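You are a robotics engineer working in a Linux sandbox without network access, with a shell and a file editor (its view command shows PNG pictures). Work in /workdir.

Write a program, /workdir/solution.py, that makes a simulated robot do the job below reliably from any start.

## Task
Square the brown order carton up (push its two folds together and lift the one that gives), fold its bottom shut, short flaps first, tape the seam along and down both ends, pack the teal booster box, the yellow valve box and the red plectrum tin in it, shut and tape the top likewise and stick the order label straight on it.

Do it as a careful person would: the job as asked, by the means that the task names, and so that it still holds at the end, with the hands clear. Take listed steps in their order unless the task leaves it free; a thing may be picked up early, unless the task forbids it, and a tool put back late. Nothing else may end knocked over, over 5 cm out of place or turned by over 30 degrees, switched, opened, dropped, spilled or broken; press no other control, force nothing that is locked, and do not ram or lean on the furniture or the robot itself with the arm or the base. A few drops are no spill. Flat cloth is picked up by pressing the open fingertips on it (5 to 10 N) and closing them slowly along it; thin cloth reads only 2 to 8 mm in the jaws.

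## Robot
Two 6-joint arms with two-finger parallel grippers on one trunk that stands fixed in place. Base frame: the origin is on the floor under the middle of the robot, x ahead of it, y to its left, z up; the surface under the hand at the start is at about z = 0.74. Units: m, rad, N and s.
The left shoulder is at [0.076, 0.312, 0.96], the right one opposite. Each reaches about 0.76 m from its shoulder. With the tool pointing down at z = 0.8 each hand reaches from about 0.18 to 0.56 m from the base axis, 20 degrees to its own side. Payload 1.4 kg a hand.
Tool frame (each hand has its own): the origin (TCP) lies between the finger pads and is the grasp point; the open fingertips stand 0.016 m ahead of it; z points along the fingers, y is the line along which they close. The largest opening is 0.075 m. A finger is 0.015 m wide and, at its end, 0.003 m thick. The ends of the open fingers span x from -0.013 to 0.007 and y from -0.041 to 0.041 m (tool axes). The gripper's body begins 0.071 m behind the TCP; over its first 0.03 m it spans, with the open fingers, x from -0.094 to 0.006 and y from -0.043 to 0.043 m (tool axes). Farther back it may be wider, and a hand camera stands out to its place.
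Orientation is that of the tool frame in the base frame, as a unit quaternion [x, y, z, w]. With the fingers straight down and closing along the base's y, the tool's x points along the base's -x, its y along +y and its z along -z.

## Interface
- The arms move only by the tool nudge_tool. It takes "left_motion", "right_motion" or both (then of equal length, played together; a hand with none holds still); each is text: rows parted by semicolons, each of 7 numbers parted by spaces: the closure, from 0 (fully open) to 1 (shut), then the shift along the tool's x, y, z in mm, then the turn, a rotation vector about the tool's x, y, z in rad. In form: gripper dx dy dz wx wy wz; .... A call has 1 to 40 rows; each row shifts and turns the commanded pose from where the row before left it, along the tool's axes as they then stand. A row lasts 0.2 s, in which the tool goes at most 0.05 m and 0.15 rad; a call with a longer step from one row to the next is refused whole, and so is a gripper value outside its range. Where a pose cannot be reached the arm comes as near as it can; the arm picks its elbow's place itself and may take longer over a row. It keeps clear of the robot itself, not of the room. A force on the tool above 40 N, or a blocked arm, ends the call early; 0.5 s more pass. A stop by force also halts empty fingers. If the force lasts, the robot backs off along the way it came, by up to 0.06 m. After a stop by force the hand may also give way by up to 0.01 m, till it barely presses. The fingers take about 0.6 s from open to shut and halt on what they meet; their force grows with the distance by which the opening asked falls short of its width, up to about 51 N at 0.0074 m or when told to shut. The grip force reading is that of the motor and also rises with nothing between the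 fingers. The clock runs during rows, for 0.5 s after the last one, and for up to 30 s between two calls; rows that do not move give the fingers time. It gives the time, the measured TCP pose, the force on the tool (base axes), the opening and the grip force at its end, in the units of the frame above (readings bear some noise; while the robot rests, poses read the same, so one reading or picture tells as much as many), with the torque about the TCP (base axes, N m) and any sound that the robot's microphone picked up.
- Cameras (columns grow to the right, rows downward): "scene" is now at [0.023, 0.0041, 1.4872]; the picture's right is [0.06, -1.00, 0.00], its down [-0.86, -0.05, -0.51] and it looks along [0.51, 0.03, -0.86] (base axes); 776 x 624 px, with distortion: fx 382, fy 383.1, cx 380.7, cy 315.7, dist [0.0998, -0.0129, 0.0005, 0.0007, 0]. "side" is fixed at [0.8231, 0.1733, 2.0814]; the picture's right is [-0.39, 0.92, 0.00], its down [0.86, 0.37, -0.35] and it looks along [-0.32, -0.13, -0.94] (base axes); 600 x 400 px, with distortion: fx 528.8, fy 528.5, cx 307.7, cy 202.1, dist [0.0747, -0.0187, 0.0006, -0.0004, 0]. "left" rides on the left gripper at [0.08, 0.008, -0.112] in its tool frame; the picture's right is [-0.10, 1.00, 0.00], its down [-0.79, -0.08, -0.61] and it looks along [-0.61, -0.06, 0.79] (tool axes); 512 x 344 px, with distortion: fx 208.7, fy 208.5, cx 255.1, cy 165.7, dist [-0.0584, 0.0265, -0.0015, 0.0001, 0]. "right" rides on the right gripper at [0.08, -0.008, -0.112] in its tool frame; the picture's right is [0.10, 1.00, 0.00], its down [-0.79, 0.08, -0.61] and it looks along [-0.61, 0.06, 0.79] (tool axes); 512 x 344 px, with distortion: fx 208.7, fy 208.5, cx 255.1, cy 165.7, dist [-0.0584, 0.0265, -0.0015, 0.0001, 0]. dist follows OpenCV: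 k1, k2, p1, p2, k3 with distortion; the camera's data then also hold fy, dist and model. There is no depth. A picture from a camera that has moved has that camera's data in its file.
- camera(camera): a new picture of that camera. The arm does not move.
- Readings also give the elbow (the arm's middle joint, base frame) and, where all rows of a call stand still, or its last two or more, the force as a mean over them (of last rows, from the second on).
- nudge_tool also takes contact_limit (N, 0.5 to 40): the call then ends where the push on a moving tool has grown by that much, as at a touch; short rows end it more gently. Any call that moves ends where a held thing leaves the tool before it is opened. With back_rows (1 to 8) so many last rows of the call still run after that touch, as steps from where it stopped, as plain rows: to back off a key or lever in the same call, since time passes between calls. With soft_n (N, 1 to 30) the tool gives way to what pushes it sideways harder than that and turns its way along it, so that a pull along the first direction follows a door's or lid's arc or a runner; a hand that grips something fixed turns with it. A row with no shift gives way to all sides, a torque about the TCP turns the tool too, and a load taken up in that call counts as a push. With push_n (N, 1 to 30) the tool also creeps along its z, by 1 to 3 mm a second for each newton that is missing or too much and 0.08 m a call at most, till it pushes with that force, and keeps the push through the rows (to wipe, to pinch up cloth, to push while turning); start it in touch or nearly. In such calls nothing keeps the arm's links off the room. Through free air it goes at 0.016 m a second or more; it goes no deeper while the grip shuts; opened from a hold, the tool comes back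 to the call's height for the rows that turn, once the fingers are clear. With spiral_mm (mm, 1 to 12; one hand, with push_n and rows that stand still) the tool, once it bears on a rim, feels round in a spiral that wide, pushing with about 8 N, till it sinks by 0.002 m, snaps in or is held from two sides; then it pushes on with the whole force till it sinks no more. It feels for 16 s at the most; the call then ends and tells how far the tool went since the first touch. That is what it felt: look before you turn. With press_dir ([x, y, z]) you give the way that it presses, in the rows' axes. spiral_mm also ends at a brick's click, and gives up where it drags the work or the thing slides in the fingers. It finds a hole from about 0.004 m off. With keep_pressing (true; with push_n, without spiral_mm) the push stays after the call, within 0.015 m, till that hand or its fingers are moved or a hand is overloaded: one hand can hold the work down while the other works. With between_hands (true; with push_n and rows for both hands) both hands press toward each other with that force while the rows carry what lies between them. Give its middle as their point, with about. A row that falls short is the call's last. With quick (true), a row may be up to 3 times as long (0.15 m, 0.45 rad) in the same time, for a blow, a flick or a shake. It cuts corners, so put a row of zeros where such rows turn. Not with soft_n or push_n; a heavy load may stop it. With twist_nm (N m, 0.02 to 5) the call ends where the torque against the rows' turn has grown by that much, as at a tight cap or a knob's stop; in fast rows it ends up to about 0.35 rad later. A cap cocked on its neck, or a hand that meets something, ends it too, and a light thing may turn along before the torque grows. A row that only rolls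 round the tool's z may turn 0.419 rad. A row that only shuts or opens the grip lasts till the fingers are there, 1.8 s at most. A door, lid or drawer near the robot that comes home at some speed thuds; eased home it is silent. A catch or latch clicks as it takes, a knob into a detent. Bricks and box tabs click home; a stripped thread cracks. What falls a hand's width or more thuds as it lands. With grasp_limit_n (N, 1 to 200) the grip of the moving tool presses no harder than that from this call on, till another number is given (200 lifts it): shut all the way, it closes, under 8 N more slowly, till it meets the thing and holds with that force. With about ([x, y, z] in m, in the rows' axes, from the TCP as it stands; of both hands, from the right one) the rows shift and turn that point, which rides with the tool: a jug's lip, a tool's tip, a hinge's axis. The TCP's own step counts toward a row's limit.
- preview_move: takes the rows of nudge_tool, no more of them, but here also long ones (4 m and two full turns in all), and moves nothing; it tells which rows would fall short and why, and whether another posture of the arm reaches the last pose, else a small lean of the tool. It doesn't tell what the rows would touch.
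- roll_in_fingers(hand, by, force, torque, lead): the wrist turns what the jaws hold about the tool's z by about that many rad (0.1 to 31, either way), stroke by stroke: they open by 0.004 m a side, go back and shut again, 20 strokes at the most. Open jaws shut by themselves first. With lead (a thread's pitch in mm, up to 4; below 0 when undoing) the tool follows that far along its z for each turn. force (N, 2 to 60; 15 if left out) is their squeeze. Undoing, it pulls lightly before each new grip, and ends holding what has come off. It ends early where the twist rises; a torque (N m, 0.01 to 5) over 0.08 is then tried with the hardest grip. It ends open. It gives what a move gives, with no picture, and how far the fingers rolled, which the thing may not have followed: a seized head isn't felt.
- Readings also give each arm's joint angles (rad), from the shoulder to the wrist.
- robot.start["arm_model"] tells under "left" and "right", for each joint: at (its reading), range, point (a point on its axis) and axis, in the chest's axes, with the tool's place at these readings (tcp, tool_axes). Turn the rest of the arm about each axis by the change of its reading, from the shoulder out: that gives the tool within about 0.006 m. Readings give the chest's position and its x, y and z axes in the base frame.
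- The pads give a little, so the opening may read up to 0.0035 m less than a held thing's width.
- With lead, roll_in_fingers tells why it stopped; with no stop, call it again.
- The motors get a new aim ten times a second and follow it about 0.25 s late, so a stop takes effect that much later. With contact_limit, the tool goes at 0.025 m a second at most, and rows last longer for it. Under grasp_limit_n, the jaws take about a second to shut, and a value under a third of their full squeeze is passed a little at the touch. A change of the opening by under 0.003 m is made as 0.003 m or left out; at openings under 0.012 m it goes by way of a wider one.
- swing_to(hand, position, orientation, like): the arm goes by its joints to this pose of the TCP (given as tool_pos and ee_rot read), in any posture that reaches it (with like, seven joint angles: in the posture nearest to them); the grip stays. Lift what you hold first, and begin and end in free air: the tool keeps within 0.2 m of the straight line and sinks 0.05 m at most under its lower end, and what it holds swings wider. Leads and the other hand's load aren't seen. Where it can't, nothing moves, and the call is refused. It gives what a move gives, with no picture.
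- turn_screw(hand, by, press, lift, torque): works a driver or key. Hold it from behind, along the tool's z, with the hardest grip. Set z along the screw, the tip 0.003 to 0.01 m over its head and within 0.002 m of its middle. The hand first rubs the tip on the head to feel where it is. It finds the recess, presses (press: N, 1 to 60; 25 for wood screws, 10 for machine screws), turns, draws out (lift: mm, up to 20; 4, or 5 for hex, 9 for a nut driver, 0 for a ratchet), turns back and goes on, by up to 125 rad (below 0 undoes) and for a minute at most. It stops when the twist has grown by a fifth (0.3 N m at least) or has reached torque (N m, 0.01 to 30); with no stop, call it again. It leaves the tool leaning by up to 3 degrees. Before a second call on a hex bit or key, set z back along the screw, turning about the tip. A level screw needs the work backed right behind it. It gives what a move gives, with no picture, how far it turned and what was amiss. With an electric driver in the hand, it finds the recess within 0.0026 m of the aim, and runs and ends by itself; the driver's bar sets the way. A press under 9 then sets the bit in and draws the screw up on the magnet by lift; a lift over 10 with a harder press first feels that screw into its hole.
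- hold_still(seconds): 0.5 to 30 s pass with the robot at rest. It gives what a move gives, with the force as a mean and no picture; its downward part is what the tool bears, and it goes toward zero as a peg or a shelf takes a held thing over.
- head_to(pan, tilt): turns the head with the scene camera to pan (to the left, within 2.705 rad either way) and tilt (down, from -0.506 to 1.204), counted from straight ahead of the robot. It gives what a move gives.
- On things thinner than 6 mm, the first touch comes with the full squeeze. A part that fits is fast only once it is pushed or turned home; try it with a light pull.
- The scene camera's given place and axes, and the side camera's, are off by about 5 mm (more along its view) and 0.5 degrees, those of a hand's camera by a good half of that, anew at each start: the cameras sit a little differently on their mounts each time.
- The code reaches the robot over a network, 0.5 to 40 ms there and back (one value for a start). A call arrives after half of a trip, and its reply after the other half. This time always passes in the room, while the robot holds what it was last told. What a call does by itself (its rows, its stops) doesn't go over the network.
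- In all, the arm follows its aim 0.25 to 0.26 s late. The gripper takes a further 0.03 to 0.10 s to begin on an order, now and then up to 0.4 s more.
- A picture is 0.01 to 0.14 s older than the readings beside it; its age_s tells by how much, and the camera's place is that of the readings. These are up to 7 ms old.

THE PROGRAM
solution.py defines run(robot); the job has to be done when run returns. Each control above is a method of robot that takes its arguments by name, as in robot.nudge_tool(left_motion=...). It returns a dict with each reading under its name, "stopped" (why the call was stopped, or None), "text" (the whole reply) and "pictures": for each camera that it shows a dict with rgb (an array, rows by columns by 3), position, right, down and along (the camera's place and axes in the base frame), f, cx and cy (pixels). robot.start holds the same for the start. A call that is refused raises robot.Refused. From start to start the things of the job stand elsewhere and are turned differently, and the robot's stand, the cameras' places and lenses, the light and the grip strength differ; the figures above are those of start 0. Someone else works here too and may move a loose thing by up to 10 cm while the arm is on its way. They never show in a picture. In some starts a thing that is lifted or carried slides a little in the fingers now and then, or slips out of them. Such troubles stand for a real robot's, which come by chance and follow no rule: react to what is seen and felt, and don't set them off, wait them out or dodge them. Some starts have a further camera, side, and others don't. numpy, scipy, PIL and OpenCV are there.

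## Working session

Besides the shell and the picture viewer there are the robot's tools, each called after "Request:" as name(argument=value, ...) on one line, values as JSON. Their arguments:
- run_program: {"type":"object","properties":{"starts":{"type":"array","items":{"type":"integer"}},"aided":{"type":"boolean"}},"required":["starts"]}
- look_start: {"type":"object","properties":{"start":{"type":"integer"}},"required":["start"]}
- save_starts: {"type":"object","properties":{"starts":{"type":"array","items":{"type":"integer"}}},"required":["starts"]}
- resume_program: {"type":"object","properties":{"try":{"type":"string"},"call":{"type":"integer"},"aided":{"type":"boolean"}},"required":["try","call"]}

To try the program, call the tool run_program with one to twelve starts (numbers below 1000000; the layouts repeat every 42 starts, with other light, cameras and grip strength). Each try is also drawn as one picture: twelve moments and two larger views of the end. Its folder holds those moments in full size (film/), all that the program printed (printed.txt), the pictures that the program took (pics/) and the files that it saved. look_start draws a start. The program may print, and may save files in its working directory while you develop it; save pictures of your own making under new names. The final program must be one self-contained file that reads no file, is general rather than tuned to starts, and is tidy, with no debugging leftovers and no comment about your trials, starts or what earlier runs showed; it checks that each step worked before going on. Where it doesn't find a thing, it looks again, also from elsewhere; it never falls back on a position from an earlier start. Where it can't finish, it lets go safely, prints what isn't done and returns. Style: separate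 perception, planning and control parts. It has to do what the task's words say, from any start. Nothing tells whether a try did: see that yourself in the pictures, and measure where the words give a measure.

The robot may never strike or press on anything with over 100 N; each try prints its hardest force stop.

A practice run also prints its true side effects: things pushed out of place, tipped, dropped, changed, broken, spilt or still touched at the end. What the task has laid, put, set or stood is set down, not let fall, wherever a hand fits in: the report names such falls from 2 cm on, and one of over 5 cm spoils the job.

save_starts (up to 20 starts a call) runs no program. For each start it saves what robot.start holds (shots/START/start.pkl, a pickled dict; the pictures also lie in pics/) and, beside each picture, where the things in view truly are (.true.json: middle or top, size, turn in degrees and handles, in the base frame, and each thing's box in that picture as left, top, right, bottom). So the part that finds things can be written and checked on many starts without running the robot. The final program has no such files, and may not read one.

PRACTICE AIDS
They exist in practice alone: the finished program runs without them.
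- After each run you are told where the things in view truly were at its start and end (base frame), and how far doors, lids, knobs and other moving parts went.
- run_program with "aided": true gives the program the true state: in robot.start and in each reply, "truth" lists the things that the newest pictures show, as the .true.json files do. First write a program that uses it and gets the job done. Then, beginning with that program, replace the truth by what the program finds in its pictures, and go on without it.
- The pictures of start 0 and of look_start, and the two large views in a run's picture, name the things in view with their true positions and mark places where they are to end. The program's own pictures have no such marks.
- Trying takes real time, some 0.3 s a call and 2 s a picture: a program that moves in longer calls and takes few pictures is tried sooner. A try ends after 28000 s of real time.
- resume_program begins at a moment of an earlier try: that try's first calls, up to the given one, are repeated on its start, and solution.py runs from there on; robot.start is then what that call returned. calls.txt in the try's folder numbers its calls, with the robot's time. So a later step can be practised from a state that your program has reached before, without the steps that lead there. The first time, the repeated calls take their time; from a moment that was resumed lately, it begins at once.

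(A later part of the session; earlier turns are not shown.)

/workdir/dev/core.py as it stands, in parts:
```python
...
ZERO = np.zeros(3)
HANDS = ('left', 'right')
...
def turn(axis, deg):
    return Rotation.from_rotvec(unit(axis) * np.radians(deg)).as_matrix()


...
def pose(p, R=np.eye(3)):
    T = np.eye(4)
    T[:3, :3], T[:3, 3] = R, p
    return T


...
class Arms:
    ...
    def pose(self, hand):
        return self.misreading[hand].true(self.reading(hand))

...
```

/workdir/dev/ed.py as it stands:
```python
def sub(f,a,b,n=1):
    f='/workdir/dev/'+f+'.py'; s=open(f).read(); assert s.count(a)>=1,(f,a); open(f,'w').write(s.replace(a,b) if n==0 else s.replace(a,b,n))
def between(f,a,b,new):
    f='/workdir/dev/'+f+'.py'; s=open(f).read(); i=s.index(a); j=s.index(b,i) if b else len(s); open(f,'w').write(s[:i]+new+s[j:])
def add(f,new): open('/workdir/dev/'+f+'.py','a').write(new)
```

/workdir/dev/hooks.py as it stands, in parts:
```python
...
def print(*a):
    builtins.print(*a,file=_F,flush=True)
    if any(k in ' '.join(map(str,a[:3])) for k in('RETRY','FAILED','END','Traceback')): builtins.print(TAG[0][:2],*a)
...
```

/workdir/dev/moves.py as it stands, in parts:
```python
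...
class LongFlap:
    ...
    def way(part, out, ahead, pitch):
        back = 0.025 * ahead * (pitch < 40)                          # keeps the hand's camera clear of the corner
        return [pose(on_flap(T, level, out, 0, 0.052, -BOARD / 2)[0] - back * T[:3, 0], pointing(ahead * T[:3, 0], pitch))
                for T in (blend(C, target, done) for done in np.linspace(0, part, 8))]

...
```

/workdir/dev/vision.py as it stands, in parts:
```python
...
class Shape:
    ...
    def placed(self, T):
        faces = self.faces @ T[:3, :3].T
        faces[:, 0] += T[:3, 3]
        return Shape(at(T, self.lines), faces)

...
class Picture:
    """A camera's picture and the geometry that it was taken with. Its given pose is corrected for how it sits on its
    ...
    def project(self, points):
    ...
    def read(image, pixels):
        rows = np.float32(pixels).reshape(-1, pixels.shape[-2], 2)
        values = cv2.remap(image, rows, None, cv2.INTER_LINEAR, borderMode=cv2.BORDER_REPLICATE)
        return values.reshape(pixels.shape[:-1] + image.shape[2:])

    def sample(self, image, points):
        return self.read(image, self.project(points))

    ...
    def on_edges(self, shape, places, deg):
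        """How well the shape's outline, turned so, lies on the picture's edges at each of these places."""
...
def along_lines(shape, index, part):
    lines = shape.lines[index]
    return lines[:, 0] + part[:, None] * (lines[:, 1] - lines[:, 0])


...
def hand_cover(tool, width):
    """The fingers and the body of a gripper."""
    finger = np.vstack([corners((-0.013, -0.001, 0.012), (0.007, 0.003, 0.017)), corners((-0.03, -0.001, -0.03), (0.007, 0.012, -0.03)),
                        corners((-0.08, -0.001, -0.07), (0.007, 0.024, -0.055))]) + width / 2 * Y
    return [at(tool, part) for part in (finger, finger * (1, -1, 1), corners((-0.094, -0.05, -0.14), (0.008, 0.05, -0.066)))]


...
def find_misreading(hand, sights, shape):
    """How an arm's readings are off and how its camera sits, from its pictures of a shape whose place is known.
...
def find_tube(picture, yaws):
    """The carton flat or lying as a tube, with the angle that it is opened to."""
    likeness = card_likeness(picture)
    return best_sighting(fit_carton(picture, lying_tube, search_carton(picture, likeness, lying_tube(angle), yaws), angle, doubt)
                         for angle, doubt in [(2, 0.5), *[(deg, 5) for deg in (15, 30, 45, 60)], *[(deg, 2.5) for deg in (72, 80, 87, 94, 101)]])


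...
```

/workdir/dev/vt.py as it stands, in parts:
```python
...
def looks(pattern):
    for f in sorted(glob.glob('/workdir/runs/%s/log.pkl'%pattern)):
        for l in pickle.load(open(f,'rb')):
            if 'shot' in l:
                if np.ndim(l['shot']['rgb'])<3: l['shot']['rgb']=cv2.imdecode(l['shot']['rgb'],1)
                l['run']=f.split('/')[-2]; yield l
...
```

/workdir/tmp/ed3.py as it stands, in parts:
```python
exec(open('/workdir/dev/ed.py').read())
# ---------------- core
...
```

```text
truly, at the start (base frame, m): brown order carton middle [0.331, -0.045, 0.742], turned -95.0 degrees; teal booster box middle [0.303, 0.25, 0.765], turned -90.0 degrees; brown order carton inside top [0.287, -0.041, 0.818], turned -95.0 degrees; yellow valve box middle [0.386, 0.25, 0.764], turned -90.0 degrees; red plectrum tin middle [0.468, 0.25, 0.755], turned -90.0 degrees; order label middle [0.527, -0.242, 0.815], turned -105.0 degrees; brown order carton left wall middle [0.334, -0.01, 0.748], turned to 2.0 degrees (shut 90.0, open 0.0); kitchen scale tare button middle [0.444, 0.545, 0.899], slid to -0.0 (shut 0.0, open 0.002); brown order carton front bottom flap middle [0.242, -0.037, 0.742], turned to 0.0 degrees (shut 90.0, open 0.0); brown order carton left bottom flap middle [0.249, -0.003, 0.748], turned to 0.0 degrees (shut 90.0, open 0.0); brown order carton back wall middle [0.319, -0.194, 0.751], turned to 178.0 degrees (shut 90.0, open 0.0); brown order carton front top flap middle [0.42, -0.052, 0.742], turned to 0.0 degrees (shut 90.0, open 0.0); brown order carton left top flap middle [0.419, -0.017, 0.748], turned to 0.0 degrees (shut 90.0, open 0.0); brown order carton back bottom flap middle [0.23, -0.187, 0.751], turned to 0.0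 degrees (shut 90.0, open 0.0); brown order carton back top flap middle [0.407, -0.201, 0.751], turned to 0.0 degrees (shut 90.0, open 0.0); kitchen scale middle [0.53, 0.6, 0.889], turned -90.0 degrees
truly, at the end (base frame, m): brown order carton middle [0.331, -0.045, 0.742], turned -95.0 degrees; teal booster box middle [0.303, 0.25, 0.765], turned -90.0 degrees; brown order carton inside top [0.287, -0.041, 0.818], turned -95.0 degrees; yellow valve box middle [0.386, 0.25, 0.764], turned -90.0 degrees; red plectrum tin middle [0.468, 0.25, 0.755], turned -90.0 degrees; order label middle [0.527, -0.242, 0.815], turned -105.0 degrees; kitchen scale tare button middle [0.444, 0.545, 0.899], slid to -0.0 (shut 0.0, open 0.002); cress seedling middle [0.15, -0.72, 0.913], turned 80.0 degrees; red tape gun middle [0.399, -0.402, 0.769], turned 0.0 degrees; kitchen scale middle [0.53, 0.6, 0.889], turned -90.0 degrees; brown order carton back bottom flap middle [0.23, -0.187, 0.751], turned to 0.0 degrees (shut 90.0, open 0.0); order tray middle [0.385, 0.25, 0.746], turned -90.0 degrees; brown order carton back wall middle [0.319, -0.194, 0.751], turned to 178.0 degrees (shut 90.0, open 0.0); brown order carton right top flap middle [0.4, -0.236, 0.744], turned to -0.0 degrees (shut 90.0, open 0.0); brown order carton back top flap middle [0.407, -0.201, 0.751], turned to 0.0 degrees (shut 90.0, open 0.0)
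truly, parts that move: brown order carton left wall turns from 90 (shut) to 0 (open) degrees: 2 at the start, 2 to 2 on the way, 2 at the end; kitchen scale tare button slides from 0 (shut) to 2 (open) mm: -0 at the start, -0 to -0 on the way, -0 at the end; brown order carton front bottom flap turns from 90 (shut) to 0 (open) degrees: 0 at the start, 0 to 0 on the way, 0 at the end; brown order carton left bottom flap turns from 90 (shut) to 0 (open) degrees: 0 at the start, 0 to 0 on the way, 0 at the end; brown order carton back wall turns from 90 (shut) to 0 (open) degrees: 178 at the start, 178 to 178 on the way, 178 at the end; brown order carton front top flap turns from 90 (shut) to 0 (open) degrees: 0 at the start, 0 to 0 on the way, 0 at the end; brown order carton left top flap turns from 90 (shut) to 0 (open) degrees: 0 at the start, 0 to 0 on the way, 0 at the end; brown order carton back bottom flap turns from 90 (shut) to 0 (open) degrees: 0 at the start, 0 to 0 on the way, 0 at the end

start 12: the program ran to its end; ended at 69 s after 38 calls; force stops 0; side effects: none; picture: runs/084_start12/film.png
truly, at the start (base frame, m): brown order carton middle [0.492, 0.115, 0.742], turned -92.0 degrees; teal booster box middle [0.403, 0.35, 0.765], turned -90.0 degrees; brown order carton inside top [0.448, 0.117, 0.818], turned -92.0 degrees; yellow valve box middle [0.486, 0.35, 0.764], turned -90.0 degrees; red plectrum tin middle [0.568, 0.35, 0.755], turned -90.0 degrees; order label middle [0.689, -0.115, 0.815], turned -71.0 degrees; brown order carton back bottom flap middle [0.398, -0.031, 0.751], turned to 0.0 degrees (shut 90.0, open 0.0); brown order carton right bottom flap middle [0.4, -0.067, 0.744], turned to -0.0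 degrees (shut 90.0, open 0.0); brown order carton front bottom flap middle [0.403, 0.118, 0.742], turned to 0.0 degrees (shut 90.0, open 0.0); brown order carton left bottom flap middle [0.409, 0.153, 0.748], turned to 0.0 degrees (shut 90.0, open 0.0); brown order carton back wall middle [0.486, -0.035, 0.751], turned to 178.0 degrees (shut 90.0, open 0.0); brown order carton right wall middle [0.485, -0.07, 0.744], turned to 2.0 degrees (shut 90.0, open 0.0); kitchen scale tare button middle [0.544, 0.645, 0.899], slid to -0.0 (shut 0.0, open 0.002); brown order carton left wall middle [0.493, 0.15, 0.748], turned to 2.0 degrees (shut 90.0, open 0.0); brown order carton back top flap middle [0.575, -0.038, 0.751], turned to 0.0 degrees (shut 90.0, open 0.0); brown order carton right top flap middle [0.57, -0.073, 0.744], turned to -0.0 degrees (shut 90.0, open 0.0)
truly, at the end (base frame, m): teal booster box middle [0.403, 0.35, 0.765], turned -90.0 degrees; brown order carton inside top [0.448, 0.117, 0.818], turned -92.0 degrees; yellow valve box middle [0.486, 0.35, 0.764], turned -90.0 degrees; red plectrum tin middle [0.568, 0.35, 0.755], turned -90.0 degrees; order label middle [0.689, -0.115, 0.815], turned -71.0 degrees; cress seedling middle [0.25, -0.62, 0.913], turned 80.0 degrees; moisture meter middle [-0.081, -0.618, 0.873], turned 170.0 degrees; heated propagator warmth selector middle [0.45, -0.721, 0.894], turned to 0.0 degrees (shut 0.0, open 150.0); order tray middle [0.485, 0.35, 0.746], turned -90.0 degrees; kitchen scale tare button middle [0.544, 0.645, 0.899], slid to -0.0 (shut 0.0, open 0.002); heated propagator lamp switch middle [0.53, -0.714, 0.885], turned to -0.0 degrees (shut 0.0, open 48.0); red tape gun middle [0.504, -0.267,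 0.769], turned 0.0 degrees; brown order carton left bottom flap middle [0.409, 0.153, 0.748], turned to 0.0 degrees (shut 90.0, open 0.0)
truly, parts that move: brown order carton back bottom flap turns from 90 (shut) to 0 (open) degrees: 0 at the start, 0 to 0 on the way, 0 at the end; brown order carton right bottom flap turns from 90 (shut) to 0 (open) degrees: -0 at the start, -0 to -0 on the way, -0 at the end; brown order carton front bottom flap turns from 90 (shut) to 0 (open) degrees: 0 at the start, 0 to 0 on the way, 0 at the end; brown order carton left bottom flap turns from 90 (shut) to 0 (open) degrees: 0 at the start, 0 to 0 on the way, 0 at the end; brown order carton back wall turns from 90 (shut) to 0 (open) degrees: 178 at the start, 178 to 178 on the way, 178 at the end; brown order carton right wall turns from 90 (shut) to 0 (open) degrees: 2 at the start, 2 to 2 on the way, 2 at the end; kitchen scale tare button slides from 0 (shut) to 2 (open) mm: -0 at the start, -0 to -0 on the way, -0 at the end; brown order carton left wall turns from 90 (shut) to 0 (open) degrees: 2 at the start, 2 to 2 on the way, 2 at the end

start 13: the program ran to its end; ended at 71 s after 41 calls; force stops 0; side effects: none; picture: runs/084_start13/film.png
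truly, at the start (base frame, m): brown order carton middle [0.499, 0.017, 0.742], turned -85.0 degrees; teal booster box middle [0.549, 0.253, 0.765], turned 77.0 degrees; brown order carton inside top [0.454, 0.013, 0.818], turned -85.0 degrees; yellow valve box middle [0.468, 0.272, 0.764], turned 77.0 degrees; red plectrum tin middle [0.388, 0.291, 0.755], turned 77.0 degrees; order label middle [0.719, -0.2, 0.815], turned -90.0 degrees; order tray middle [0.469, 0.272, 0.746], turned 77.0 degrees; brown order carton left bottom flap middle [0.411, 0.045, 0.748], turned to 0.0 degrees (shut 90.0, open 0.0); brown order carton front bottom flap middle [0.41, 0.01, 0.742], turned to 0.0 degrees (shut 90.0, open 0.0); brown order carton back bottom flap middle [0.422, -0.14, 0.751], turned to 0.0 degrees (shut 90.0, open 0.0); brown order carton left wall middle [0.496, 0.052, 0.748], turned to 2.0 degrees (shut 90.0, open 0.0); brown order carton right bottom flap middle [0.429, -0.174, 0.744], turned to -0.0 degrees (shut 90.0, open 0.0); brown order carton back wall middle [0.511, -0.132, 0.751], turned to 178.0 degrees (shut 90.0, open 0.0); brown order carton left top flap middle [0.581, 0.059, 0.748], turned to 0.0 degrees (shut 90.0, open 0.0); brown order carton right wall middle [0.514, -0.168, 0.744], turned to 2.0 degrees (shut 90.0, open 0.0); brown order carton front top flap middle [0.587, 0.024, 0.742], turned to 0.0 degrees (shut 90.0, open 0.0)
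truly, at the end (base frame, m): brown order carton middle [0.499, 0.017, 0.742], turned -85.0 degrees; teal booster box middle [0.549, 0.253, 0.765], turned 77.0 degrees; brown order carton inside top [0.454, 0.013, 0.818], turned -85.0 degrees; yellow valve box middle [0.468, 0.272, 0.764], turned 77.0 degrees; red plectrum tin middle [0.388, 0.291, 0.755], turned 77.0 degrees; order label middle [0.719, -0.2, 0.815], turned -90.0 degrees; cress seedling middle [0.3, -0.67, 0.913], turned 80.0 degrees; moisture meter middle [-0.031, -0.668, 0.873], turned 170.0 degrees; order tray middle [0.469, 0.272, 0.746], turned 77.0 degrees; kitchen scale tare button middle [0.594, 0.595, 0.899], slid to -0.0 (shut 0.0, open 0.002); brown order carton right bottom flap middle [0.429, -0.174, 0.744], turned to -0.0 degrees (shut 90.0, open 0.0); red tape gun middle [0.546, -0.35, 0.769], turned 0.0 degrees; brown order carton back bottom flap middle [0.422, -0.14, 0.751], turned to 0.0 degrees (shut 90.0, open 0.0)
truly, parts that move: brown order carton left bottom flap turns from 90 (shut) to 0 (open) degrees: 0 at the start, 0 to 0 on the way, 0 at the end; brown order carton front bottom flap turns from 90 (shut) to 0 (open) degrees: 0 at the start, 0 to 0 on the way, 0 at the end; brown order carton back bottom flap turns from 90 (shut) to 0 (open) degrees: 0 at the start, 0 to 0 on the way, 0 at the end; brown order carton left wall turns from 90 (shut) to 0 (open) degrees: 2 at the start, 2 to 2 on the way, 2 at the end; brown order carton right bottom flap turns from 90 (shut) to 0 (open) degrees: -0 at the start, -0 to -0 on the way, -0 at the end; brown order carton back wall turns from 90 (shut) to 0 (open) degrees: 178 at the start, 178 to 178 on the way, 178 at the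 end; brown order carton left top flap turns from 90 (shut) to 0 (open) degrees: 0 at the start, 0 to 0 on the way, 0 at the end; brown order carton right wall turns from 90 (shut) to 0 (open) degrees: 2 at the start, 2 to 2 on the way, 2 at the end
```

```bash
cd /workdir; tail -n 22 runs/084_start8/detail.txt
```

```text
   > gun 4.4 [ 401 -315  769] 0 err [-1  2  0] 0 0.993
   > item 4.4 [569 349 755] -91 err [ 1 -1  0] -1 0.918
   > item 4.4 [404 350 765] -90 err [1 0 0] 0 0.993
   > item 4.4 [485 349 764] -91 err [-1 -1  0] -1 0.887
   > room 4.4 0.2620000000000001 0.41500167870844795 -0.5068320683392409 0.887
   > label 4.4 [ 666 -149  815] 0 err [-3  1  0] 0 0.793
   spot [ 0.42 -0.02] -28.0 crosswise [ 0.4  -0.02] -95.0
   > tube 4.4 [463  90] -90 a 2 err [-2  0] 0.1 None sup 0.83
   > tube 67.7 [462  90] -90 a 2 err [-3  0] 0.1 2.0 sup 0.83
on.py", line 1038, in misreading
    numbers, mount, support = find_misreading(hand, sights, self.last.shape.placed(self.last.pose))
                              ~~~~~~~~~~~~~~~^^^^^^^^^^^^^^^^^^^^^^^^^^^^^^^^^^^^^^^^^^^^^^^^^^^^^^
  File "solution.py", line 793, in find_misreading
    start = max((np.r_[ZERO, wrist, np.zeros(9)] for wrist in wrists), key=outline_fits)
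  File "solution.py", line 786, in outline_fits
    return sum(picture.sample(picture.near_edge * picture.free, along_lines(view(*numbers), *spots)).sum()
               for (picture, view, _), spots in zip(views, outlines))
  File "solution.py", line 786, in <genexpr>
    return sum(picture.sample(picture.near_edge * picture.free, along_lines(view(*numbers), *spots)).sum()
                              ~~~~~~~~~~~~~~~~~~^~~~~~~~~~~~~~
ValueError: operands could not be broadcast together with shapes (2752,512) (344,512) 
```

```bash
cd /workdir; cat dev/vision.py
```

```text
# ======================================================================================
# Perception: fitting shapes to pictures
# ======================================================================================
class Shape:
    """Edges (pairs of points) and the parallelograms (a corner and two sides) that may hide them."""

    def __init__(self, lines=(), faces=()):
        self.lines, self.faces = np.reshape(lines, (-1, 2, 3)), np.reshape(faces, (-1, 3, 3))

    def __add__(self, other):
        return Shape(np.vstack([self.lines, other.lines]), np.vstack([self.faces, other.faces]))

    def placed(self, T):
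        faces = self.faces @ T[:3, :3].T
        faces[:, 0] += T[:3, 3]
        return Shape(at(T, self.lines), faces)

    def hides(self, points, eye):
        corner, u, v = self.faces.transpose(1, 0, 2)
        normal, rays = np.cross(u, v), eye - points
        with np.errstate(divide='ignore', invalid='ignore'):
            part = ((corner * normal).sum(1) - points @ normal.T) / (rays @ normal.T)
            hits = points[:, None] + part[..., None] * rays[:, None] - corner
            a, b = ((hits * np.cross(p, q)).sum(2) / (normal * normal).sum(1) for p, q in ((v, normal), (normal, u)))
            return ((part * np.linalg.norm(rays, axis=1)[:, None] > 0.006) & (abs(a - 0.5) < 0.5) & (abs(b - 0.5) < 0.5)).any(1)

    def surface(self, spacing):
        def parts(side):
            n = max(1, round(np.linalg.norm(side) / spacing))
            return (np.arange(n) + 0.5) / n

        return np.array([corner + a * u + b * v for corner, u, v in self.faces for a in parts(u) for b in parts(v)])


def loop(points):
    return np.stack([points, np.roll(points, -1, axis=0)], 1)


def panel(corner, u, v):
    return Shape(loop(np.array([corner, corner + u, corner + u + v, corner + v])), [corner, u, v])


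def block(size):
    low, sides = -np.asarray(size) / 2, np.diag(size)
    rolled = [np.roll(sides, k, axis=0) for k in range(3)]
    return Shape([[low + i * v + j * w, low + i * v + j * w + u] for u, v, w in rolled for i in (0, 1) for j in (0, 1)],
                 [[low + i * u, v, w] for u, v, w in rolled for i in (0, 1)])


def ring(middle, radius, count=24):
    return middle + radius * np.array([heading(deg) for deg in np.arange(count) * 360 / count])


def drum(middle, radius, height):
    low, high = (ring(middle + way * height / 2 * Z, radius) for way in (-1, 1))
    return Shape(np.vstack([loop(low), loop(high)]), [[a, b - a, height * Z] for a, b in loop(low)]
                 + [[rim[k], rim[k + 2] - rim[k], rim[k - 10] - rim[k]] for rim in (low, high) for k in range(0, 12, 2)])


class Picture:
    """A camera's picture and the geometry that it was taken with. Its given pose is corrected for how it sits on its
    mount, and for where its carrier really is. It is blind behind each set of points in cover."""

    def __init__(self, shot, mount=np.eye(4), cover=(), carrier=np.eye(4)):
        self.rgb = np.asarray(shot['rgb'], np.float32)
        self.camera = carrier @ pose(shot['position'], np.column_stack([shot['right'], shot['down'], shot['along']])) @ mount
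        self.focal = np.array([shot['f'], shot.get('fy', shot['f'])])
        self.centre = np.array([shot['cx'], shot['cy']])
        self.dist = np.array(shot.get('dist', np.zeros(5)), float)
        self.sharp, self.soft = self._channels(0.6) * np.float32([1, 2.5, 1.5]), self._channels(1.2)
        self.free = np.ones(self.rgb.shape[:2], np.float32)
        for points in cover:
            cv2.fillConvexPoly(self.free, cv2.convexHull(np.int32(self.project(points))), 0)
        self.free = cv2.erode(self.free, np.ones((7, 7)), borderValue=0)

    def _channels(self, blur):
        """Lightness, red over green, and green over blue, all as logarithms: shadows change only the first."""
        red, green, blue = np.log(cv2.GaussianBlur(self.rgb, (0, 0), blur) + 8).transpose(2, 0, 1)
        return np.dstack([(red + green + blue) / 3, red - green, green - blue])

    def near_edge(self):
        """For each of eight directions, from -1 to 1: how near each pixel is to a straight edge that runs that way."""
        layers = []
        for along, across in ((heading(deg)[:2], heading(deg + 90)[:2]) for deg in np.arange(0, 180, 22.5)):
            grid = np.dstack(np.meshgrid(*[np.arange(-6, 7)] * 2))
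            kernel = grid @ across * np.exp(-(grid @ across / 1.2) ** 2 - (grid @ along / 5) ** 2)
            step = np.linalg.norm(cv2.filter2D(self.sharp, -1, 2 * kernel / np.abs(kernel).sum()), axis=2)
            layers.append(cv2.GaussianBlur(cv2.dilate(np.float32(above(step, 0.11, 0.06)), np.ones((4, 4))), (0, 0), 2) * self.free)
        return np.vstack(layers)

    def project(self, points):
        local = at(inv(self.camera), points)
        depth = np.maximum(local[..., 2], 1e-3)
        x, y = np.clip(local[..., 0] / depth, -2, 2), np.clip(local[..., 1] / depth, -2, 2)
        k1, k2, p1, p2, k3 = self.dist
        r2 = x * x + y * y
        gain = 1 + r2 * (k1 + r2 * (k2 + r2 * k3))
        bent = np.stack([x * gain + 2 * p1 * x * y + p2 * (r2 + 2 * x * x), y * gain + p1 * (r2 + 2 * y * y) + 2 * p2 * x * y], -1)
        return bent * self.focal + self.centre

    @staticmethod
    def read(image, pixels):
        rows = np.float32(pixels).reshape(-1, pixels.shape[-2], 2)
        values = cv2.remap(image, rows, None, cv2.INTER_LINEAR, borderMode=cv2.BORDER_REPLICATE)
        return values.reshape(pixels.shape[:-1] + image.shape[2:])

    def sample(self, image, points):
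        return self.read(image, self.project(points))

    def spots(self, shape):
        """Places every few pixels along the visible edges: the number of each one's edge, and how far along that it is."""
        ends = self.project(shape.lines)
        counts = np.clip(np.round(np.linalg.norm(ends[:, 1] - ends[:, 0], axis=1) / 4), 1, 150).astype(int)
        index, part = np.repeat(np.arange(len(counts)), counts), np.concatenate([(np.arange(n) + 0.5) / n for n in counts])
        points = along_lines(shape, index, part)
        seen = (self.sample(self.free, points) > 0.5) & ~shape.hides(points, self.camera[:3, 3])
        return index[seen], part[seen]

    def edges_across(self, shape, index, part, offsets, likeness=None):
        """For each such place its pixel and normal, and how clear an edge the picture has at each offset from it.
        With a likeness, only edges count at which that changes too."""
        pixels = self.project(along_lines(shape, index, part))
        along = self.project(along_lines(shape, index, part + 0.01)) - pixels
        along /= np.linalg.norm(along, axis=1, keepdims=True) + 1e-9
        normal = along[:, ::-1] * (1, -1)

        def across(image, shift):
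            strip = pixels[:, None] + (offsets[:, None] + shift) * normal[:, None]
            return sum(self.read(image, strip + k * along[:, None]) for k in (-2.5, -1.25, 0, 1.25, 2.5)) / 5

        before, after = across(self.sharp, -1), across(self.sharp, 1)
        step = np.linalg.norm(after - before, axis=2)
        plain = step * (np.exp(before[..., 0]) + np.exp(after[..., 0]))
        peak = (plain > np.roll(plain, 1, axis=1)) & (plain >= np.roll(plain, -1, axis=1))
        peak[:, [0, -1]] = False
        border = 1 if likeness is None else abs(across(likeness, 2) - across(likeness, -2)) / 2
        return pixels, normal, peak * border * step ** 2 / (step ** 2 + 0.07 ** 2)

    def judge(self, shape):
        """How well the picture bears out the visible edges: summed over their length, and as a mean from 0 to 1.
        Edges that fall together count once."""
        index, part = self.spots(shape)
        if not len(index):
            return 0.0, 0.0
        offsets = np.arange(-2.5, 2.6, FINE)
        pixels, _, clear = self.edges_across(shape, index, part, offsets)
        support, weight = (clear * np.exp(-offsets ** 2 / 3)).max(1), 1 / np.exp(-cdist(pixels, pixels, 'sqeuclidean') / 8).sum(1)
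        return weight @ (support - 0.4), np.average(support, weights=weight)

    def pulls(self, shapes, offsets, likeness):
        """For places on the first shape's edges: how far off the other shapes' are, and the picture's edges there."""
        index, part = self.spots(shapes[0])
        check(len(index) > 8, 'the thing is out of view')
        pixels, normal, clear = self.edges_across(shapes[0], index, part, offsets, likeness)
        moved = self.project(np.array([along_lines(shape, index, part) for shape in shapes[1:]]))
        return ((moved - pixels) * normal).sum(2).T, clear

    def fit(self, shape_of, start, spread, windows=(3, 2, 1.2, 0.8), likeness=None):
        return fit_edges([(self, shape_of, likeness)], start, spread, windows)

    def share(self, likeness, points):
        """The mean likeness at those of the points that are in view."""
        free = self.sample(self.free, points)
        check(free.mean() > 0.2, 'the thing is out of view')
        return np.average(self.sample(likeness, points), weights=free)

    def on_edges(self, shape, places, deg):
        """How well the shape's outline, turned so, lies on the picture's edges at each of these places."""
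        middle = places.mean(0)
        shape = shape.placed(pose(middle, turn(Z, deg)))
        index, part = (values[::3] for values in self.spots(shape))
        run = np.diff(self.project(shape.lines), axis=1)[index, 0]
        layer = np.round(np.arctan2(run[:, 1], run[:, 0]) / np.pi * 8) % 8
        pixels = self.project(places[:, None] - middle + along_lines(shape, index, part))
        rows = np.clip(pixels[..., 1], 0, len(self.rgb) - 1) + layer * len(self.rgb)
        return self.read(self.near_edge, np.dstack([pixels[..., 0], rows])).mean(1) if len(index) else 0.0

    def search(self, patches, level, xs, ys, yaws, outline=None):
        """The pose in which the points of each patch lie best on their likeness, and the outline on edges."""
        def score(places, deg):
            return (sum(self.sample(likeness, places[:, None] + points @ turn(Z, deg).T).mean(1) for likeness, points in patches)
                    + (1.5 * self.on_edges(outline, places, deg) if outline else 0))

        patches = [(likeness * self.free, points) for likeness, points in patches]
        grids = [np.arange(*grid) for grid in (xs, ys, yaws)]
        for shrink in (3, 9, None):
            places = level_grid(*grids[:2], level).reshape(-1, 3)
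            scores = np.array([score(places, deg) for deg in grids[2]])
            row, column = np.unravel_index(scores.argmax(), scores.shape)
            found = (*places[column, :2], grids[2][row])
            if not shrink:
                return flat_pose(*found, level)
            grids = [value + np.arange(-4, 5) * grid[2] / shrink for value, grid in zip(found, (xs, ys, yaws))]

    def adjust(self, shape, T, spread, likeness=None, windows=(4, 2.5, 1.5, 1, 0.7)):
        """The pose near this one at which the shape's edges lie on the picture's. The spread is in m and degrees."""
        return T @ small_pose(*self.fit(lambda *error: shape.placed(T @ small_pose(*error)), np.zeros(6), spread, windows, likeness))

    def colour(self, *names):
        """From -1 to 1, how much each pixel looks like one of these. Print is smoothed over."""
        light, red, yellow = self.soft.transpose(2, 0, 1)
        light = light - np.percentile(light, 70)
        limits = {'red': [(red, 0.48, 0.12), (red - 1.5 * yellow, 0.05, 0.12)], 'teal': [(-red, 0.2, 0.12)],
                  'yellow': [(yellow - 2 * red, 0.3, 0.15), (yellow, 0.75, 0.15)],
                  'orange': [(red, 0.36, 0.06), (yellow, 0.58, 0.08), (2.5 * red - yellow, 0.0, 0.1)],
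                  'white': [(light, -0.3, 0.15), (-yellow, -0.27, 0.06)], 'dark': [(-light, 0.45, 0.15), (-yellow, -0.22, 0.06)]}
        likeness = np.float32(np.max([np.min([above(*limit) for limit in limits[name]], axis=0) for name in names], axis=0))
        return cv2.morphologyEx(likeness, cv2.MORPH_CLOSE, cv2.getStructuringElement(cv2.MORPH_ELLIPSE, (7, 7)))


FINE = 0.25                                                  # pixels between samples across an edge


def fit_edges(views, start, spread, windows):
    """The numbers, about so far from the given ones, for which each view's shape has its edges on its picture's."""
    start, spread = np.array(start, float), np.array(spread, float)
    change, nudges = np.zeros(len(start)), np.eye(len(start) + 1, len(start), -1) * 0.01
    for window in windows:
        offsets, more = np.arange(-3.5 * window, 3.5 * window, FINE), np.zeros(len(start))
        moves, clear = map(np.vstack, zip(*(picture.pulls([shape_of(*start + (change + d) * spread) for d in nudges], offsets, likeness)
                                            for picture, shape_of, likeness in views)))
        slope = moves / 0.01
        for _ in range(12):
            pull = clear * np.exp(-0.5 * ((offsets - (slope @ more)[:, None]) / window) ** 2)
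            weight = 1 / (pull.sum(1) + 0.15) / (2 * window) ** 2
            more = np.linalg.solve((slope.T * weight * pull.sum(1)) @ slope + np.eye(len(start)),
                                   slope.T @ (weight * (pull @ offsets)) - change)
        change += more
    return start + change * spread


def small_pose(x, y, z, *spin):
    return pose([x, y, z], Rotation.from_rotvec(np.radians(spin)).as_matrix())


def along_lines(shape, index, part):
    lines = shape.lines[index]
    return lines[:, 0] + part[:, None] * (lines[:, 1] - lines[:, 0])


def level_grid(xs, ys, level):
    return np.stack(np.meshgrid(xs, ys, [level], indexing='ij'), -1)[:, :, 0]


def above(values, limit, softness):
    """From -1 well below the limit to 1 well above it."""
    return np.clip((values - limit) / softness, -1, 1)


# ======================================================================================
# Perception: the shapes and colours of the things
# ======================================================================================
PLATE = panel(np.array([-0.079, -0.432, 0.86]), 0.241 * X, 0.864 * Y)


def hand_cover(tool, width):
    """The fingers and the body of a gripper."""
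    finger = np.vstack([corners((-0.013, -0.001, 0.012), (0.007, 0.003, 0.017)), corners((-0.03, -0.001, -0.03), (0.007, 0.012, -0.03)),
                        corners((-0.08, -0.001, -0.07), (0.007, 0.024, -0.055))]) + width / 2 * Y
    return [at(tool, part) for part in (finger, finger * (1, -1, 1), corners((-0.094, -0.05, -0.14), (0.008, 0.05, -0.066)))]


def find_mount(picture):
    """How the head camera really sits, from the outline of the plate that the robot's arms stand on."""
    def plate(*error):
        return PLATE.placed(picture.camera @ inv(small_pose(*error)) @ inv(picture.camera))

    middle = level_grid(np.arange(0.02, 0.13, 0.01), np.arange(-0.15, 0.15, 0.01), 0.86).reshape(-1, 3)
    grey = np.median(picture.sample(picture.soft, middle), axis=0)[1:]
    slope = np.linalg.norm(np.dstack(np.gradient(picture.soft, axis=(0, 1))), axis=2)
    _, regions = cv2.connectedComponents(np.uint8((slope < 0.04) & (np.linalg.norm(picture.soft[..., 1:] - grey, axis=2) < 0.17)))
    own = np.median(picture.sample(np.float32(regions), middle))
    likeness = 2 * cv2.morphologyEx(cv2.dilate(np.float32(regions == own), np.ones((3, 3))), cv2.MORPH_CLOSE, np.ones((5, 5))) - 1
    return small_pose(*picture.fit(plate, np.zeros(6), (0.005, 0.005, 0.01, 0.5, 0.5, 0.5), (8, 5, 3, 2, 1.2, 0.8, 0.6), likeness))


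def find_misreading(hand, sights, shape):
    """How an arm's readings are off and how its camera sits, from its pictures of a shape whose place is known.
    A sight is a picture and the tool's reading. Also tells how well the pictures agree then."""
    def seen(picture, reading, *numbers):
        carrier = Misreading(hand, numbers[:9]).true(reading) @ inv(reading)
        return shape.placed(picture.camera @ inv(carrier @ picture.camera @ small_pose(*numbers[9:])))

    def outline_fits(numbers):
        return sum(picture.sample(picture.near_edge * picture.free, along_lines(view(*numbers), *spots)).sum()
                   for (picture, view, _), spots in zip(views, outlines))

    views = [(picture, functools.partial(seen, picture, reading), None) for picture, reading in sights if len(picture.spots(shape)[0]) > 40]
    check(len(views) > 2, 'the hand does not see the carton')
    outlines = [picture.spots(shape) for picture, *_ in views]
    wrists = itertools.product(np.arange(-7, 7.1, 1.75), np.arange(-4.5, 4.6, 1.5), np.arange(-6, 6.1, 2))
    start = max((np.r_[ZERO, wrist, np.zeros(9)] for wrist in wrists), key=outline_fits)
    numbers = fit_edges(views, start, (*Misreading.DOUBT, 0.0025, 0.0025, 0.004, 0.3, 0.3, 0.3), (6, 4, 3, 2, 1.5, 1))
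    return numbers[:9], small_pose(*numbers[9:]), np.mean([picture.judge(view(*numbers))[1] for picture, view, _ in views])


def arm_cover(hand, tool, width):
    joints, cube = chain(hand, nearest_posture(hand, tool))[1], corners(-0.045 * np.ones(3), 0.045 * np.ones(3))
    links = [np.vstack([a + cube, b + cube]) for a, b in zip(joints, [*joints[1:5], at(tool, (-0.044, 0, -0.12))])]
    return links + hand_cover(tool, width) + [at(tool, corners((0, -0.02, -0.135), (0.1, 0.02, -0.09)))]


def tube_shape(angle, upper=(0, 0, 0, 0), lower=True):
    """The carton standing round its middle. The upper flaps' angles: left and right end, left and right flank."""
    across = WIDTH / 2 * heading(angle)
    inner = np.array([-LENGTH / 2 * X + across, -LENGTH / 2 * X - across, LENGTH / 2 * X - across, LENGTH / 2 * X + across])
    shape = Shape()
    for (start, end), folded, long in zip(loop(inner), np.take(upper, (0, 3, 1, 2)), (0, 1, 0, 1)):
        along = unit(end - start)
        out, half = np.cross(along, Z), (HEIGHT + 0.001) / 2 - BOARD * (1 - long)
        start, side = start + BOARD * out, end - start
        wall = panel(start - half * Z, side, 2 * half * Z)
        up = cos(folded) * Z - sin(folded) * out
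        hinge = start + half * Z + BOARD / 2 * (np.cross(along, up) - out) + SLOT * along
        flap = panel(hinge, side - 2 * SLOT * along, (FLAP + 0.0015 * long) * up)
        foot = panel(start - half * Z + SLOT * along, side - 2 * SLOT * along, -(FLAP + 0.0015 * long) * Z)
        shape += Shape(flap.lines[int(folded < 25):], flap.faces) + Shape(wall.lines[[3] if lower else [0, 3]], wall.faces)
        shape += Shape(foot.lines[1:], foot.faces) if lower else Shape()
    return shape


SLOT = 0.002


def lying_tube(angle):
    return tube_shape(angle).placed(pose(BOARD * Z + WIDTH / 2 * (cos(angle) * X + sin(angle) * Z), turn(X, 90)))


OPEN, SHUT = (0, 0, 0, 0), (93, 93, 90, 90)
STAGES = (OPEN, (93, 93, 0, 0), (93, 93, 0, 54), (93, 93, 54, 54), SHUT)
ON_END = block((BOTTOM_UP, 2 * FLANK - 0.001, 2 * END - 0.001)).placed(pose(END * Z))


def standing_carton(level, flaps, angle=90):
    """Taped shut, it is a plain block."""
    if tuple(flaps) == SHUT:
        return block((2 * END - 0.001, 2 * FLANK - 0.001, level)).placed(pose(level / 2 * Z))
    return tube_shape(angle, flaps, level == BOTTOM_UP).placed(pose((level - (HEIGHT + 0.001) / 2) * Z))


def card_likeness(picture):
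    """Card is a little redder than the table's wood, in light and shade alike. Tape and deep shadow tell nothing."""
    light, red, yellow = picture.soft.transpose(2, 0, 1)
    table = picture.sample(picture.soft, level_grid(np.arange(0.38, 0.8, 0.01), np.arange(-0.5, 0.3, 0.01), TABLE)).reshape(-1, 3)
    table = table[table[:, 2] > 0.7 * np.median(table[:, 2])]
    tint = red - 0.5 * yellow - np.percentile(table[:, 1] - 0.5 * table[:, 2], 30)
    likeness = np.minimum(above(tint, 0.03, 0.02), above(yellow, 0.55 * np.median(table[:, 2]), 0.04))
    likeness[(red > np.median(table[:, 1]) + 0.25) | (light < np.median(table[:, 0]) - 1.5)] = 0
    return likeness


Sighting = collections.namedtuple('Sighting', 'pose shape angles evidence support')


def fit_carton(picture, shape_of, T, angle, doubt):
    """The shape depends on the angle between the walls."""
    x, y, yaw, angle = picture.fit(lambda x, y, yaw, angle: shape_of(angle).placed(flat_pose(x, y, yaw)),
                                   (*T[:2, 3], yaw_of(T), angle), (0.01, 0.01, 4, doubt))
    T, shape = flat_pose(x, y, yaw), shape_of(angle)
    return Sighting(T, shape, angle, *picture.judge(shape.placed(T)))


def best_sighting(sightings):
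    return max(sightings, key=lambda sighting: sighting.evidence)


def search_carton(picture, likeness, shape, yaws):
    return picture.search([(likeness, shape.surface(0.035))], TABLE, (0.26, 0.66, 0.015), (-0.27, 0.28, 0.015), yaws, shape)


def find_tube(picture, yaws):
    """The carton flat or lying as a tube, with the angle that it is opened to."""
    likeness = card_likeness(picture)
    return best_sighting(fit_carton(picture, lying_tube, search_carton(picture, likeness, lying_tube(angle), yaws), angle, doubt)
                         for angle, doubt in [(2, 0.5), *[(deg, 5) for deg in (15, 30, 45, 60)], *[(deg, 2.5) for deg in (72, 80, 87, 94, 101)]])


def find_carton(picture, level, yaws, stages=STAGES):
    """The standing carton, with the angles of its upper flaps."""
    likeness, found = card_likeness(picture), []

    def fit(flaps, T):
        return fit_carton(picture, functools.partial(standing_carton, level, flaps), T, 90, 2)._replace(angles=flaps)

    for flaps in stages:
        found.append(fit(np.array(flaps), search_carton(picture, likeness, standing_carton(level, flaps), yaws)))
    best = best_sighting(found)
    for _ in range(2 * (len(stages) > 1 and tuple(best.angles) != SHUT)):
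        flaps = best.angles
        for k in (3, 2, 1, 0):
            options = [np.where(np.arange(4) == k, angle, flaps) for angle in range(-9, 110 if k < 2 else 91, 3)]
            flaps = max(options, key=lambda option: picture.judge(standing_carton(level, option).placed(best.pose))[0]
                        - 3 * (abs(option[k] - flaps[k]) > 12))
        best = fit(flaps, best.pose)
    return best


def find_carton_on_end(picture, yaws):
    """Half turned over, with its taped bottom towards the robot (1) or away from it (-1)."""
    found = fit_carton(picture, lambda _: ON_END, search_carton(picture, card_likeness(picture), ON_END, yaws), 90, 1)
    taped = taped_part(picture, found.pose, [(along - BOTTOM_UP / 2, 2 * END) for along in (0.01, 0.02, 0.03)], 0.15) > 0.5
    return found._replace(angles=1 if taped else -1)


def along_the_seam(level):
    return [(along, level + BOARD / 2) for along in np.arange(-0.1, 0.101, 0.01)]


def taped_part(picture, C, places, contrast):
    """Of these places (along the carton, height) on its middle line. Tape is yellower than the card beside it."""
    yellow = picture.sample(picture.soft[..., 2], at(C, [[(x, aside, z) for aside in (-0.055, -0.007, 0.007, 0.055)] for x, z in places]))
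    note(np.percentile(yellow[:, 1:3].min(1) - yellow[:, [0, 3]].min(1), [10, 50]).round(2))
    return np.mean(yellow[:, 1:3].min(1) > yellow[:, [0, 3]].min(1) + contrast)


TAPE_ROLL = drum(ROLL, ROLL_RADIUS, 0.048) + Shape(loop(ring(ROLL + 0.025 * Z, 0.0375)))
GUN = block((0.122, 0.021, 0.032)).placed(pose(0.003 * X)) + TAPE_ROLL + drum(ROLLER, ROLLER_RADIUS, 0.048)
GUN_TOPS = (('red', level_grid(np.arange(-0.05, 0.06, 0.01), (-0.006, 0.006), 0.016).reshape(-1, 3)),
            ('red', np.vstack([ring(ROLL + 0.025 * Z, radius, 12) for radius in (0.012, 0.03)])), ('orange', ring(ROLL + 0.024 * Z, 0.046)))
LABEL_SHAPE = panel(-LABEL / 2, LABEL * X, LABEL * Y)
LABEL_TOPS = (('white', LABEL_SHAPE.surface(0.01)),
              ('dark', np.array([[x, y, -0.002] for x in np.arange(-0.02, 0.07, 0.01) for y in (-0.045, 0.045)]
                                + [[0.066, y, -0.002] for y in np.arange(-0.04, 0.041, 0.01)])))
FROM_THE_HEAD = (0.005, 0.005, 0.0005, 0.1, 0.1, 4)         # doubt about the pose of a thing that lies level
FROM_THE_HAND = (0.006, 0.006, 0.006, 2.5, 2.5, 4)
ANYWHERE = ((0.2, 0.85, 0.012), (-0.6, 0.48, 0.012))


def around(T, distance=0.03, angle=15):
    """Search ranges round a pose."""
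    return *[(v - distance, v + distance + 0.001, distance / 6) for v in T[:2, 3]], (yaw_of(T) - angle, yaw_of(T) + angle + 1, angle / 3)


def find_coloured(picture, shape, tops, outline, level, ranges, doubt):
    """The pose of a thing, first by the colours of its top, then by its outline."""
    patches = [(picture.colour(name), points) for name, points in tops]
    T = picture.adjust(shape, picture.search(patches, level, *ranges), doubt, picture.colour(*outline))
    match = np.mean([picture.share(likeness, at(T, points)) for likeness, points in patches])
    note(match)
    check(match > 0.4, 'the thing is not there')
    return flat_pose(*T[:2, 3], yaw_of(T), T[2, 3])


def find_gun(picture, ranges, doubt):
    return find_coloured(picture, GUN, GUN_TOPS, ('red', 'orange'), GUN_LEVEL, ranges, doubt)


def find_label(picture, ranges, doubt):
    return find_coloured(picture, LABEL_SHAPE, LABEL_TOPS, ('white',), LABEL_LEVEL, ranges, doubt)


def find_item(picture, name, ranges, doubt):
    colour, shape = name.split()[0], block(ITEMS[name])
    return find_coloured(picture, shape, [(colour, shape.surface(0.014))], (colour, 'white'), TRAY_LEVEL + ITEMS[name][2] / 2, ranges, doubt)


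def find_table_edge(picture):
    """How far ahead the table begins."""
    xs = np.arange(0.14, 0.42, 0.002)
    light = np.log(picture.sample(picture.rgb, level_grid(xs, np.arange(-0.45, 0.25, 0.004), TABLE))[..., 0] + 10)
    return xs[last_step(light)] - 0.004


def find_table_end(picture, edge, within):
    """Where the table ends on the right."""
    ys = np.arange(within - 0.25, within, 0.002)
    light = np.log(picture.sample(picture.rgb, level_grid(np.arange(edge + 0.02, edge + 0.2, 0.004), ys, TABLE))[..., 0] + 10)
    return ys[last_step(light.T)] - 0.004


def last_step(light):
    """The last row at which all the columns get much lighter."""
    steps = np.median(light[6:] - light[:-6], axis=1)
    return 3 + np.flatnonzero(steps > 0.5 * steps.max())[-1]


def find_clutter(picture, edge):
    """Points round whatever stands on the table and is less brown than it."""
    xs, ys = np.arange(edge + 0.015, 0.75, 0.004), np.arange(-0.33, 0.40, 0.004)
    colours = cv2.blur(picture.sample(picture.rgb, level_grid(xs, ys, TABLE)), (3, 3))
    blueness = (colours[..., 2] + 3) / (colours[..., 0] + 3)
    other = (blueness > 1.45 * np.percentile(blueness, 30)).astype(np.uint8)
    other = cv2.morphologyEx(other, cv2.MORPH_OPEN, np.ones((3, 3), np.uint8))
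    rows, columns = np.nonzero(other - cv2.erode(other, np.ones((3, 3), np.uint8)))
    return np.column_stack([xs[rows], ys[columns]])
```

```bash
cd /workdir; grep -n "def near_edge" -A8 bak083/vision.py; python3 - <<'E'
exec(open('/workdir/dev/ed.py').read())
between('vision','    def on_edges(','        patches = [(likeness * self.free','''    def on_edges(self, shape, index, part, shifts=ZERO):
        """For places on a shape's edges, shifted so: how near each is to an edge of the picture that runs the same way."""
        run = np.diff(self.project(shape.lines), axis=1)[index, 0]
        layer = np.round(np.arctan2(run[:, 1], run[:, 0]) / np.pi * 8) % 8
        pixels = self.project(shifts + along_lines(shape, index, part))
        rows = np.clip(pixels[..., 1], 0, len(self.rgb) - 1) + layer * len(self.rgb)
        return self.read(self.near_edge, np.stack([pixels[..., 0], rows], -1))

    def search(self, patches, level, xs, ys, yaws, outline=None):
        """The pose in which the points of each patch lie best on their likeness, and the outline on edges."""
        def outline_fits(places, deg):
            shape = outline.placed(pose(places.mean(0), turn(Z, deg)))
            index, part = (values[::3] for values in self.spots(shape))
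            return self.on_edges(shape, index, part, places[:, None] - places.mean(0)).mean(1) if len(index) else 0.0

        def score(places, deg):
            return (sum(self.sample(likeness, places[:, None] + points @ turn(Z, deg).T).mean(1) for likeness, points in patches)
                    + (1.5 * outline_fits(places, deg) if outline else 0))

''')
sub('vision',"""        return sum(picture.sample(picture.near_edge * picture.free, along_lines(view(*numbers), *spots)).sum()
                   for (picture, view, _), spots in zip(views, outlines))""","""        return sum(picture.on_edges(view(*numbers), *spots).sum() for (picture, view, _), spots in zip(views, outlines))""")
E
cat > tmp/t15.py <<'E'
exec(open('/workdir/dev/vt.py').read())
def note(*a): pass
for run in sorted(glob.glob('/workdir/runs/083_start*')):
    L=list(looks(run.split('/')[-1])); L0=[l for l in L if l['tag'].startswith('0:')]
    after=[l for l in L if l['tag'].startswith('1:')][0]
    for hand in HANDS:
        S=[l for l in L0 if l['cam']==hand][-6:]
        tl=[l for l in L0 if l['cam']=='scene' and l['t']>=S[-1]['t']][0]
        P=Picture(tl['shot'],tl['mount']); f=find_tube(P,(-122,-57,8))
        sights=[]
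        for l in S:
            st=l['state']; rd=pose(st[hand+'_tool_pos'],Rotation.from_quat(st[hand+'_ee_rot']).as_matrix())
            sights.append((Picture(l['shot'],cover=hand_cover(rd,st[hand+'_width'])),rd))
        t=time.time(); n,m,s=find_misreading(hand,sights,f.shape.placed(f.pose))
        print(run[-8:],hand,round(s,2),(n[:6]-np.degrees(after['misread'][hand][0])).round(1),round(time.time()-t,1),flush=True)
E
python3 tmp/t15.py
```

```text
3_start1 left 0.77 [ 0. -0.  0. -0.  0. -0.] 6.0
3_start1 right 0.69 [ 0.  0.  0. -0.  0.  0.] 5.9
_start10 left 0.81 [-0.1  0.  -0.   0.   0.  -0. ] 4.5
_start10 right 0.71 [ 0.1  0.  -0.   0.  -0.  -0. ] 4.3
_start17 left 0.71 [ 0.   0.1 -0.  -0.  -0.   0. ] 5.1
_start17 right 0.69 [-0.2  0.1 -0.1  0.   0.1 -0.2] 4.9
3_start2 left 0.69 [-0.1  0.2 -0.1  0.   0.1  0. ] 5.6
3_start2 right 0.72 [-0.2  0.2  0.  -0.1  0.1  0.1] 5.5
_start20 left 0.7 [-0.  0. -0.  0.  0. -0.] 5.9
_start20 right 0.61 [ 0.  -0.1  0.   0.  -0.  -0. ] 6.1
_start28 left 0.75 [ 0.1 -0.   0.  -0.  -0.  -0. ] 5.8
_start28 right 0.65 [ 0. -0.  0.  0.  0.  0.] 5.5
3_start3 left 0.73 [ 0.1 -0.   0.  -0.  -0.   0. ] 4.0
3_start3 right 0.7 [ 0.  0. -0.  0.  0.  0.] 6.2
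_start31 left 0.73 [-0.   0.1 -0.1 -0.   0.   0. ] 5.7
_start31 right 0.73 [-0.1  0.1 -0.1  0.1  0.  -0. ] 6.2
_start41 left 0.78 [-0.  0. -0.  0.  0.  0.] 6.0
_start41 right 0.73 [ 0. -0. -0. -0. -0.  0.] 4.3
3_start5 left 0.77 [ 0.  0.  0.  0.  0. -0.] 6.2
3_start5 right 0.64 [ 0.  0. -0.  0.  0. -0.] 5.9
3_start7 left 0.66 [-0. -0. -0.  0.  0.  0.] 5.7
3_start7 right 0.72 [ 0. -0. -0.  0.  0.  0.] 5.2
3_start8 left 0.76 [-0. -0.  0.  0.  0.  0.] 5.3
3_start8 right 0.73 [-0.1  0.  -0.   0.   0.  -0. ] 5.3grep: bak083/vision.py: No such file or directory
```

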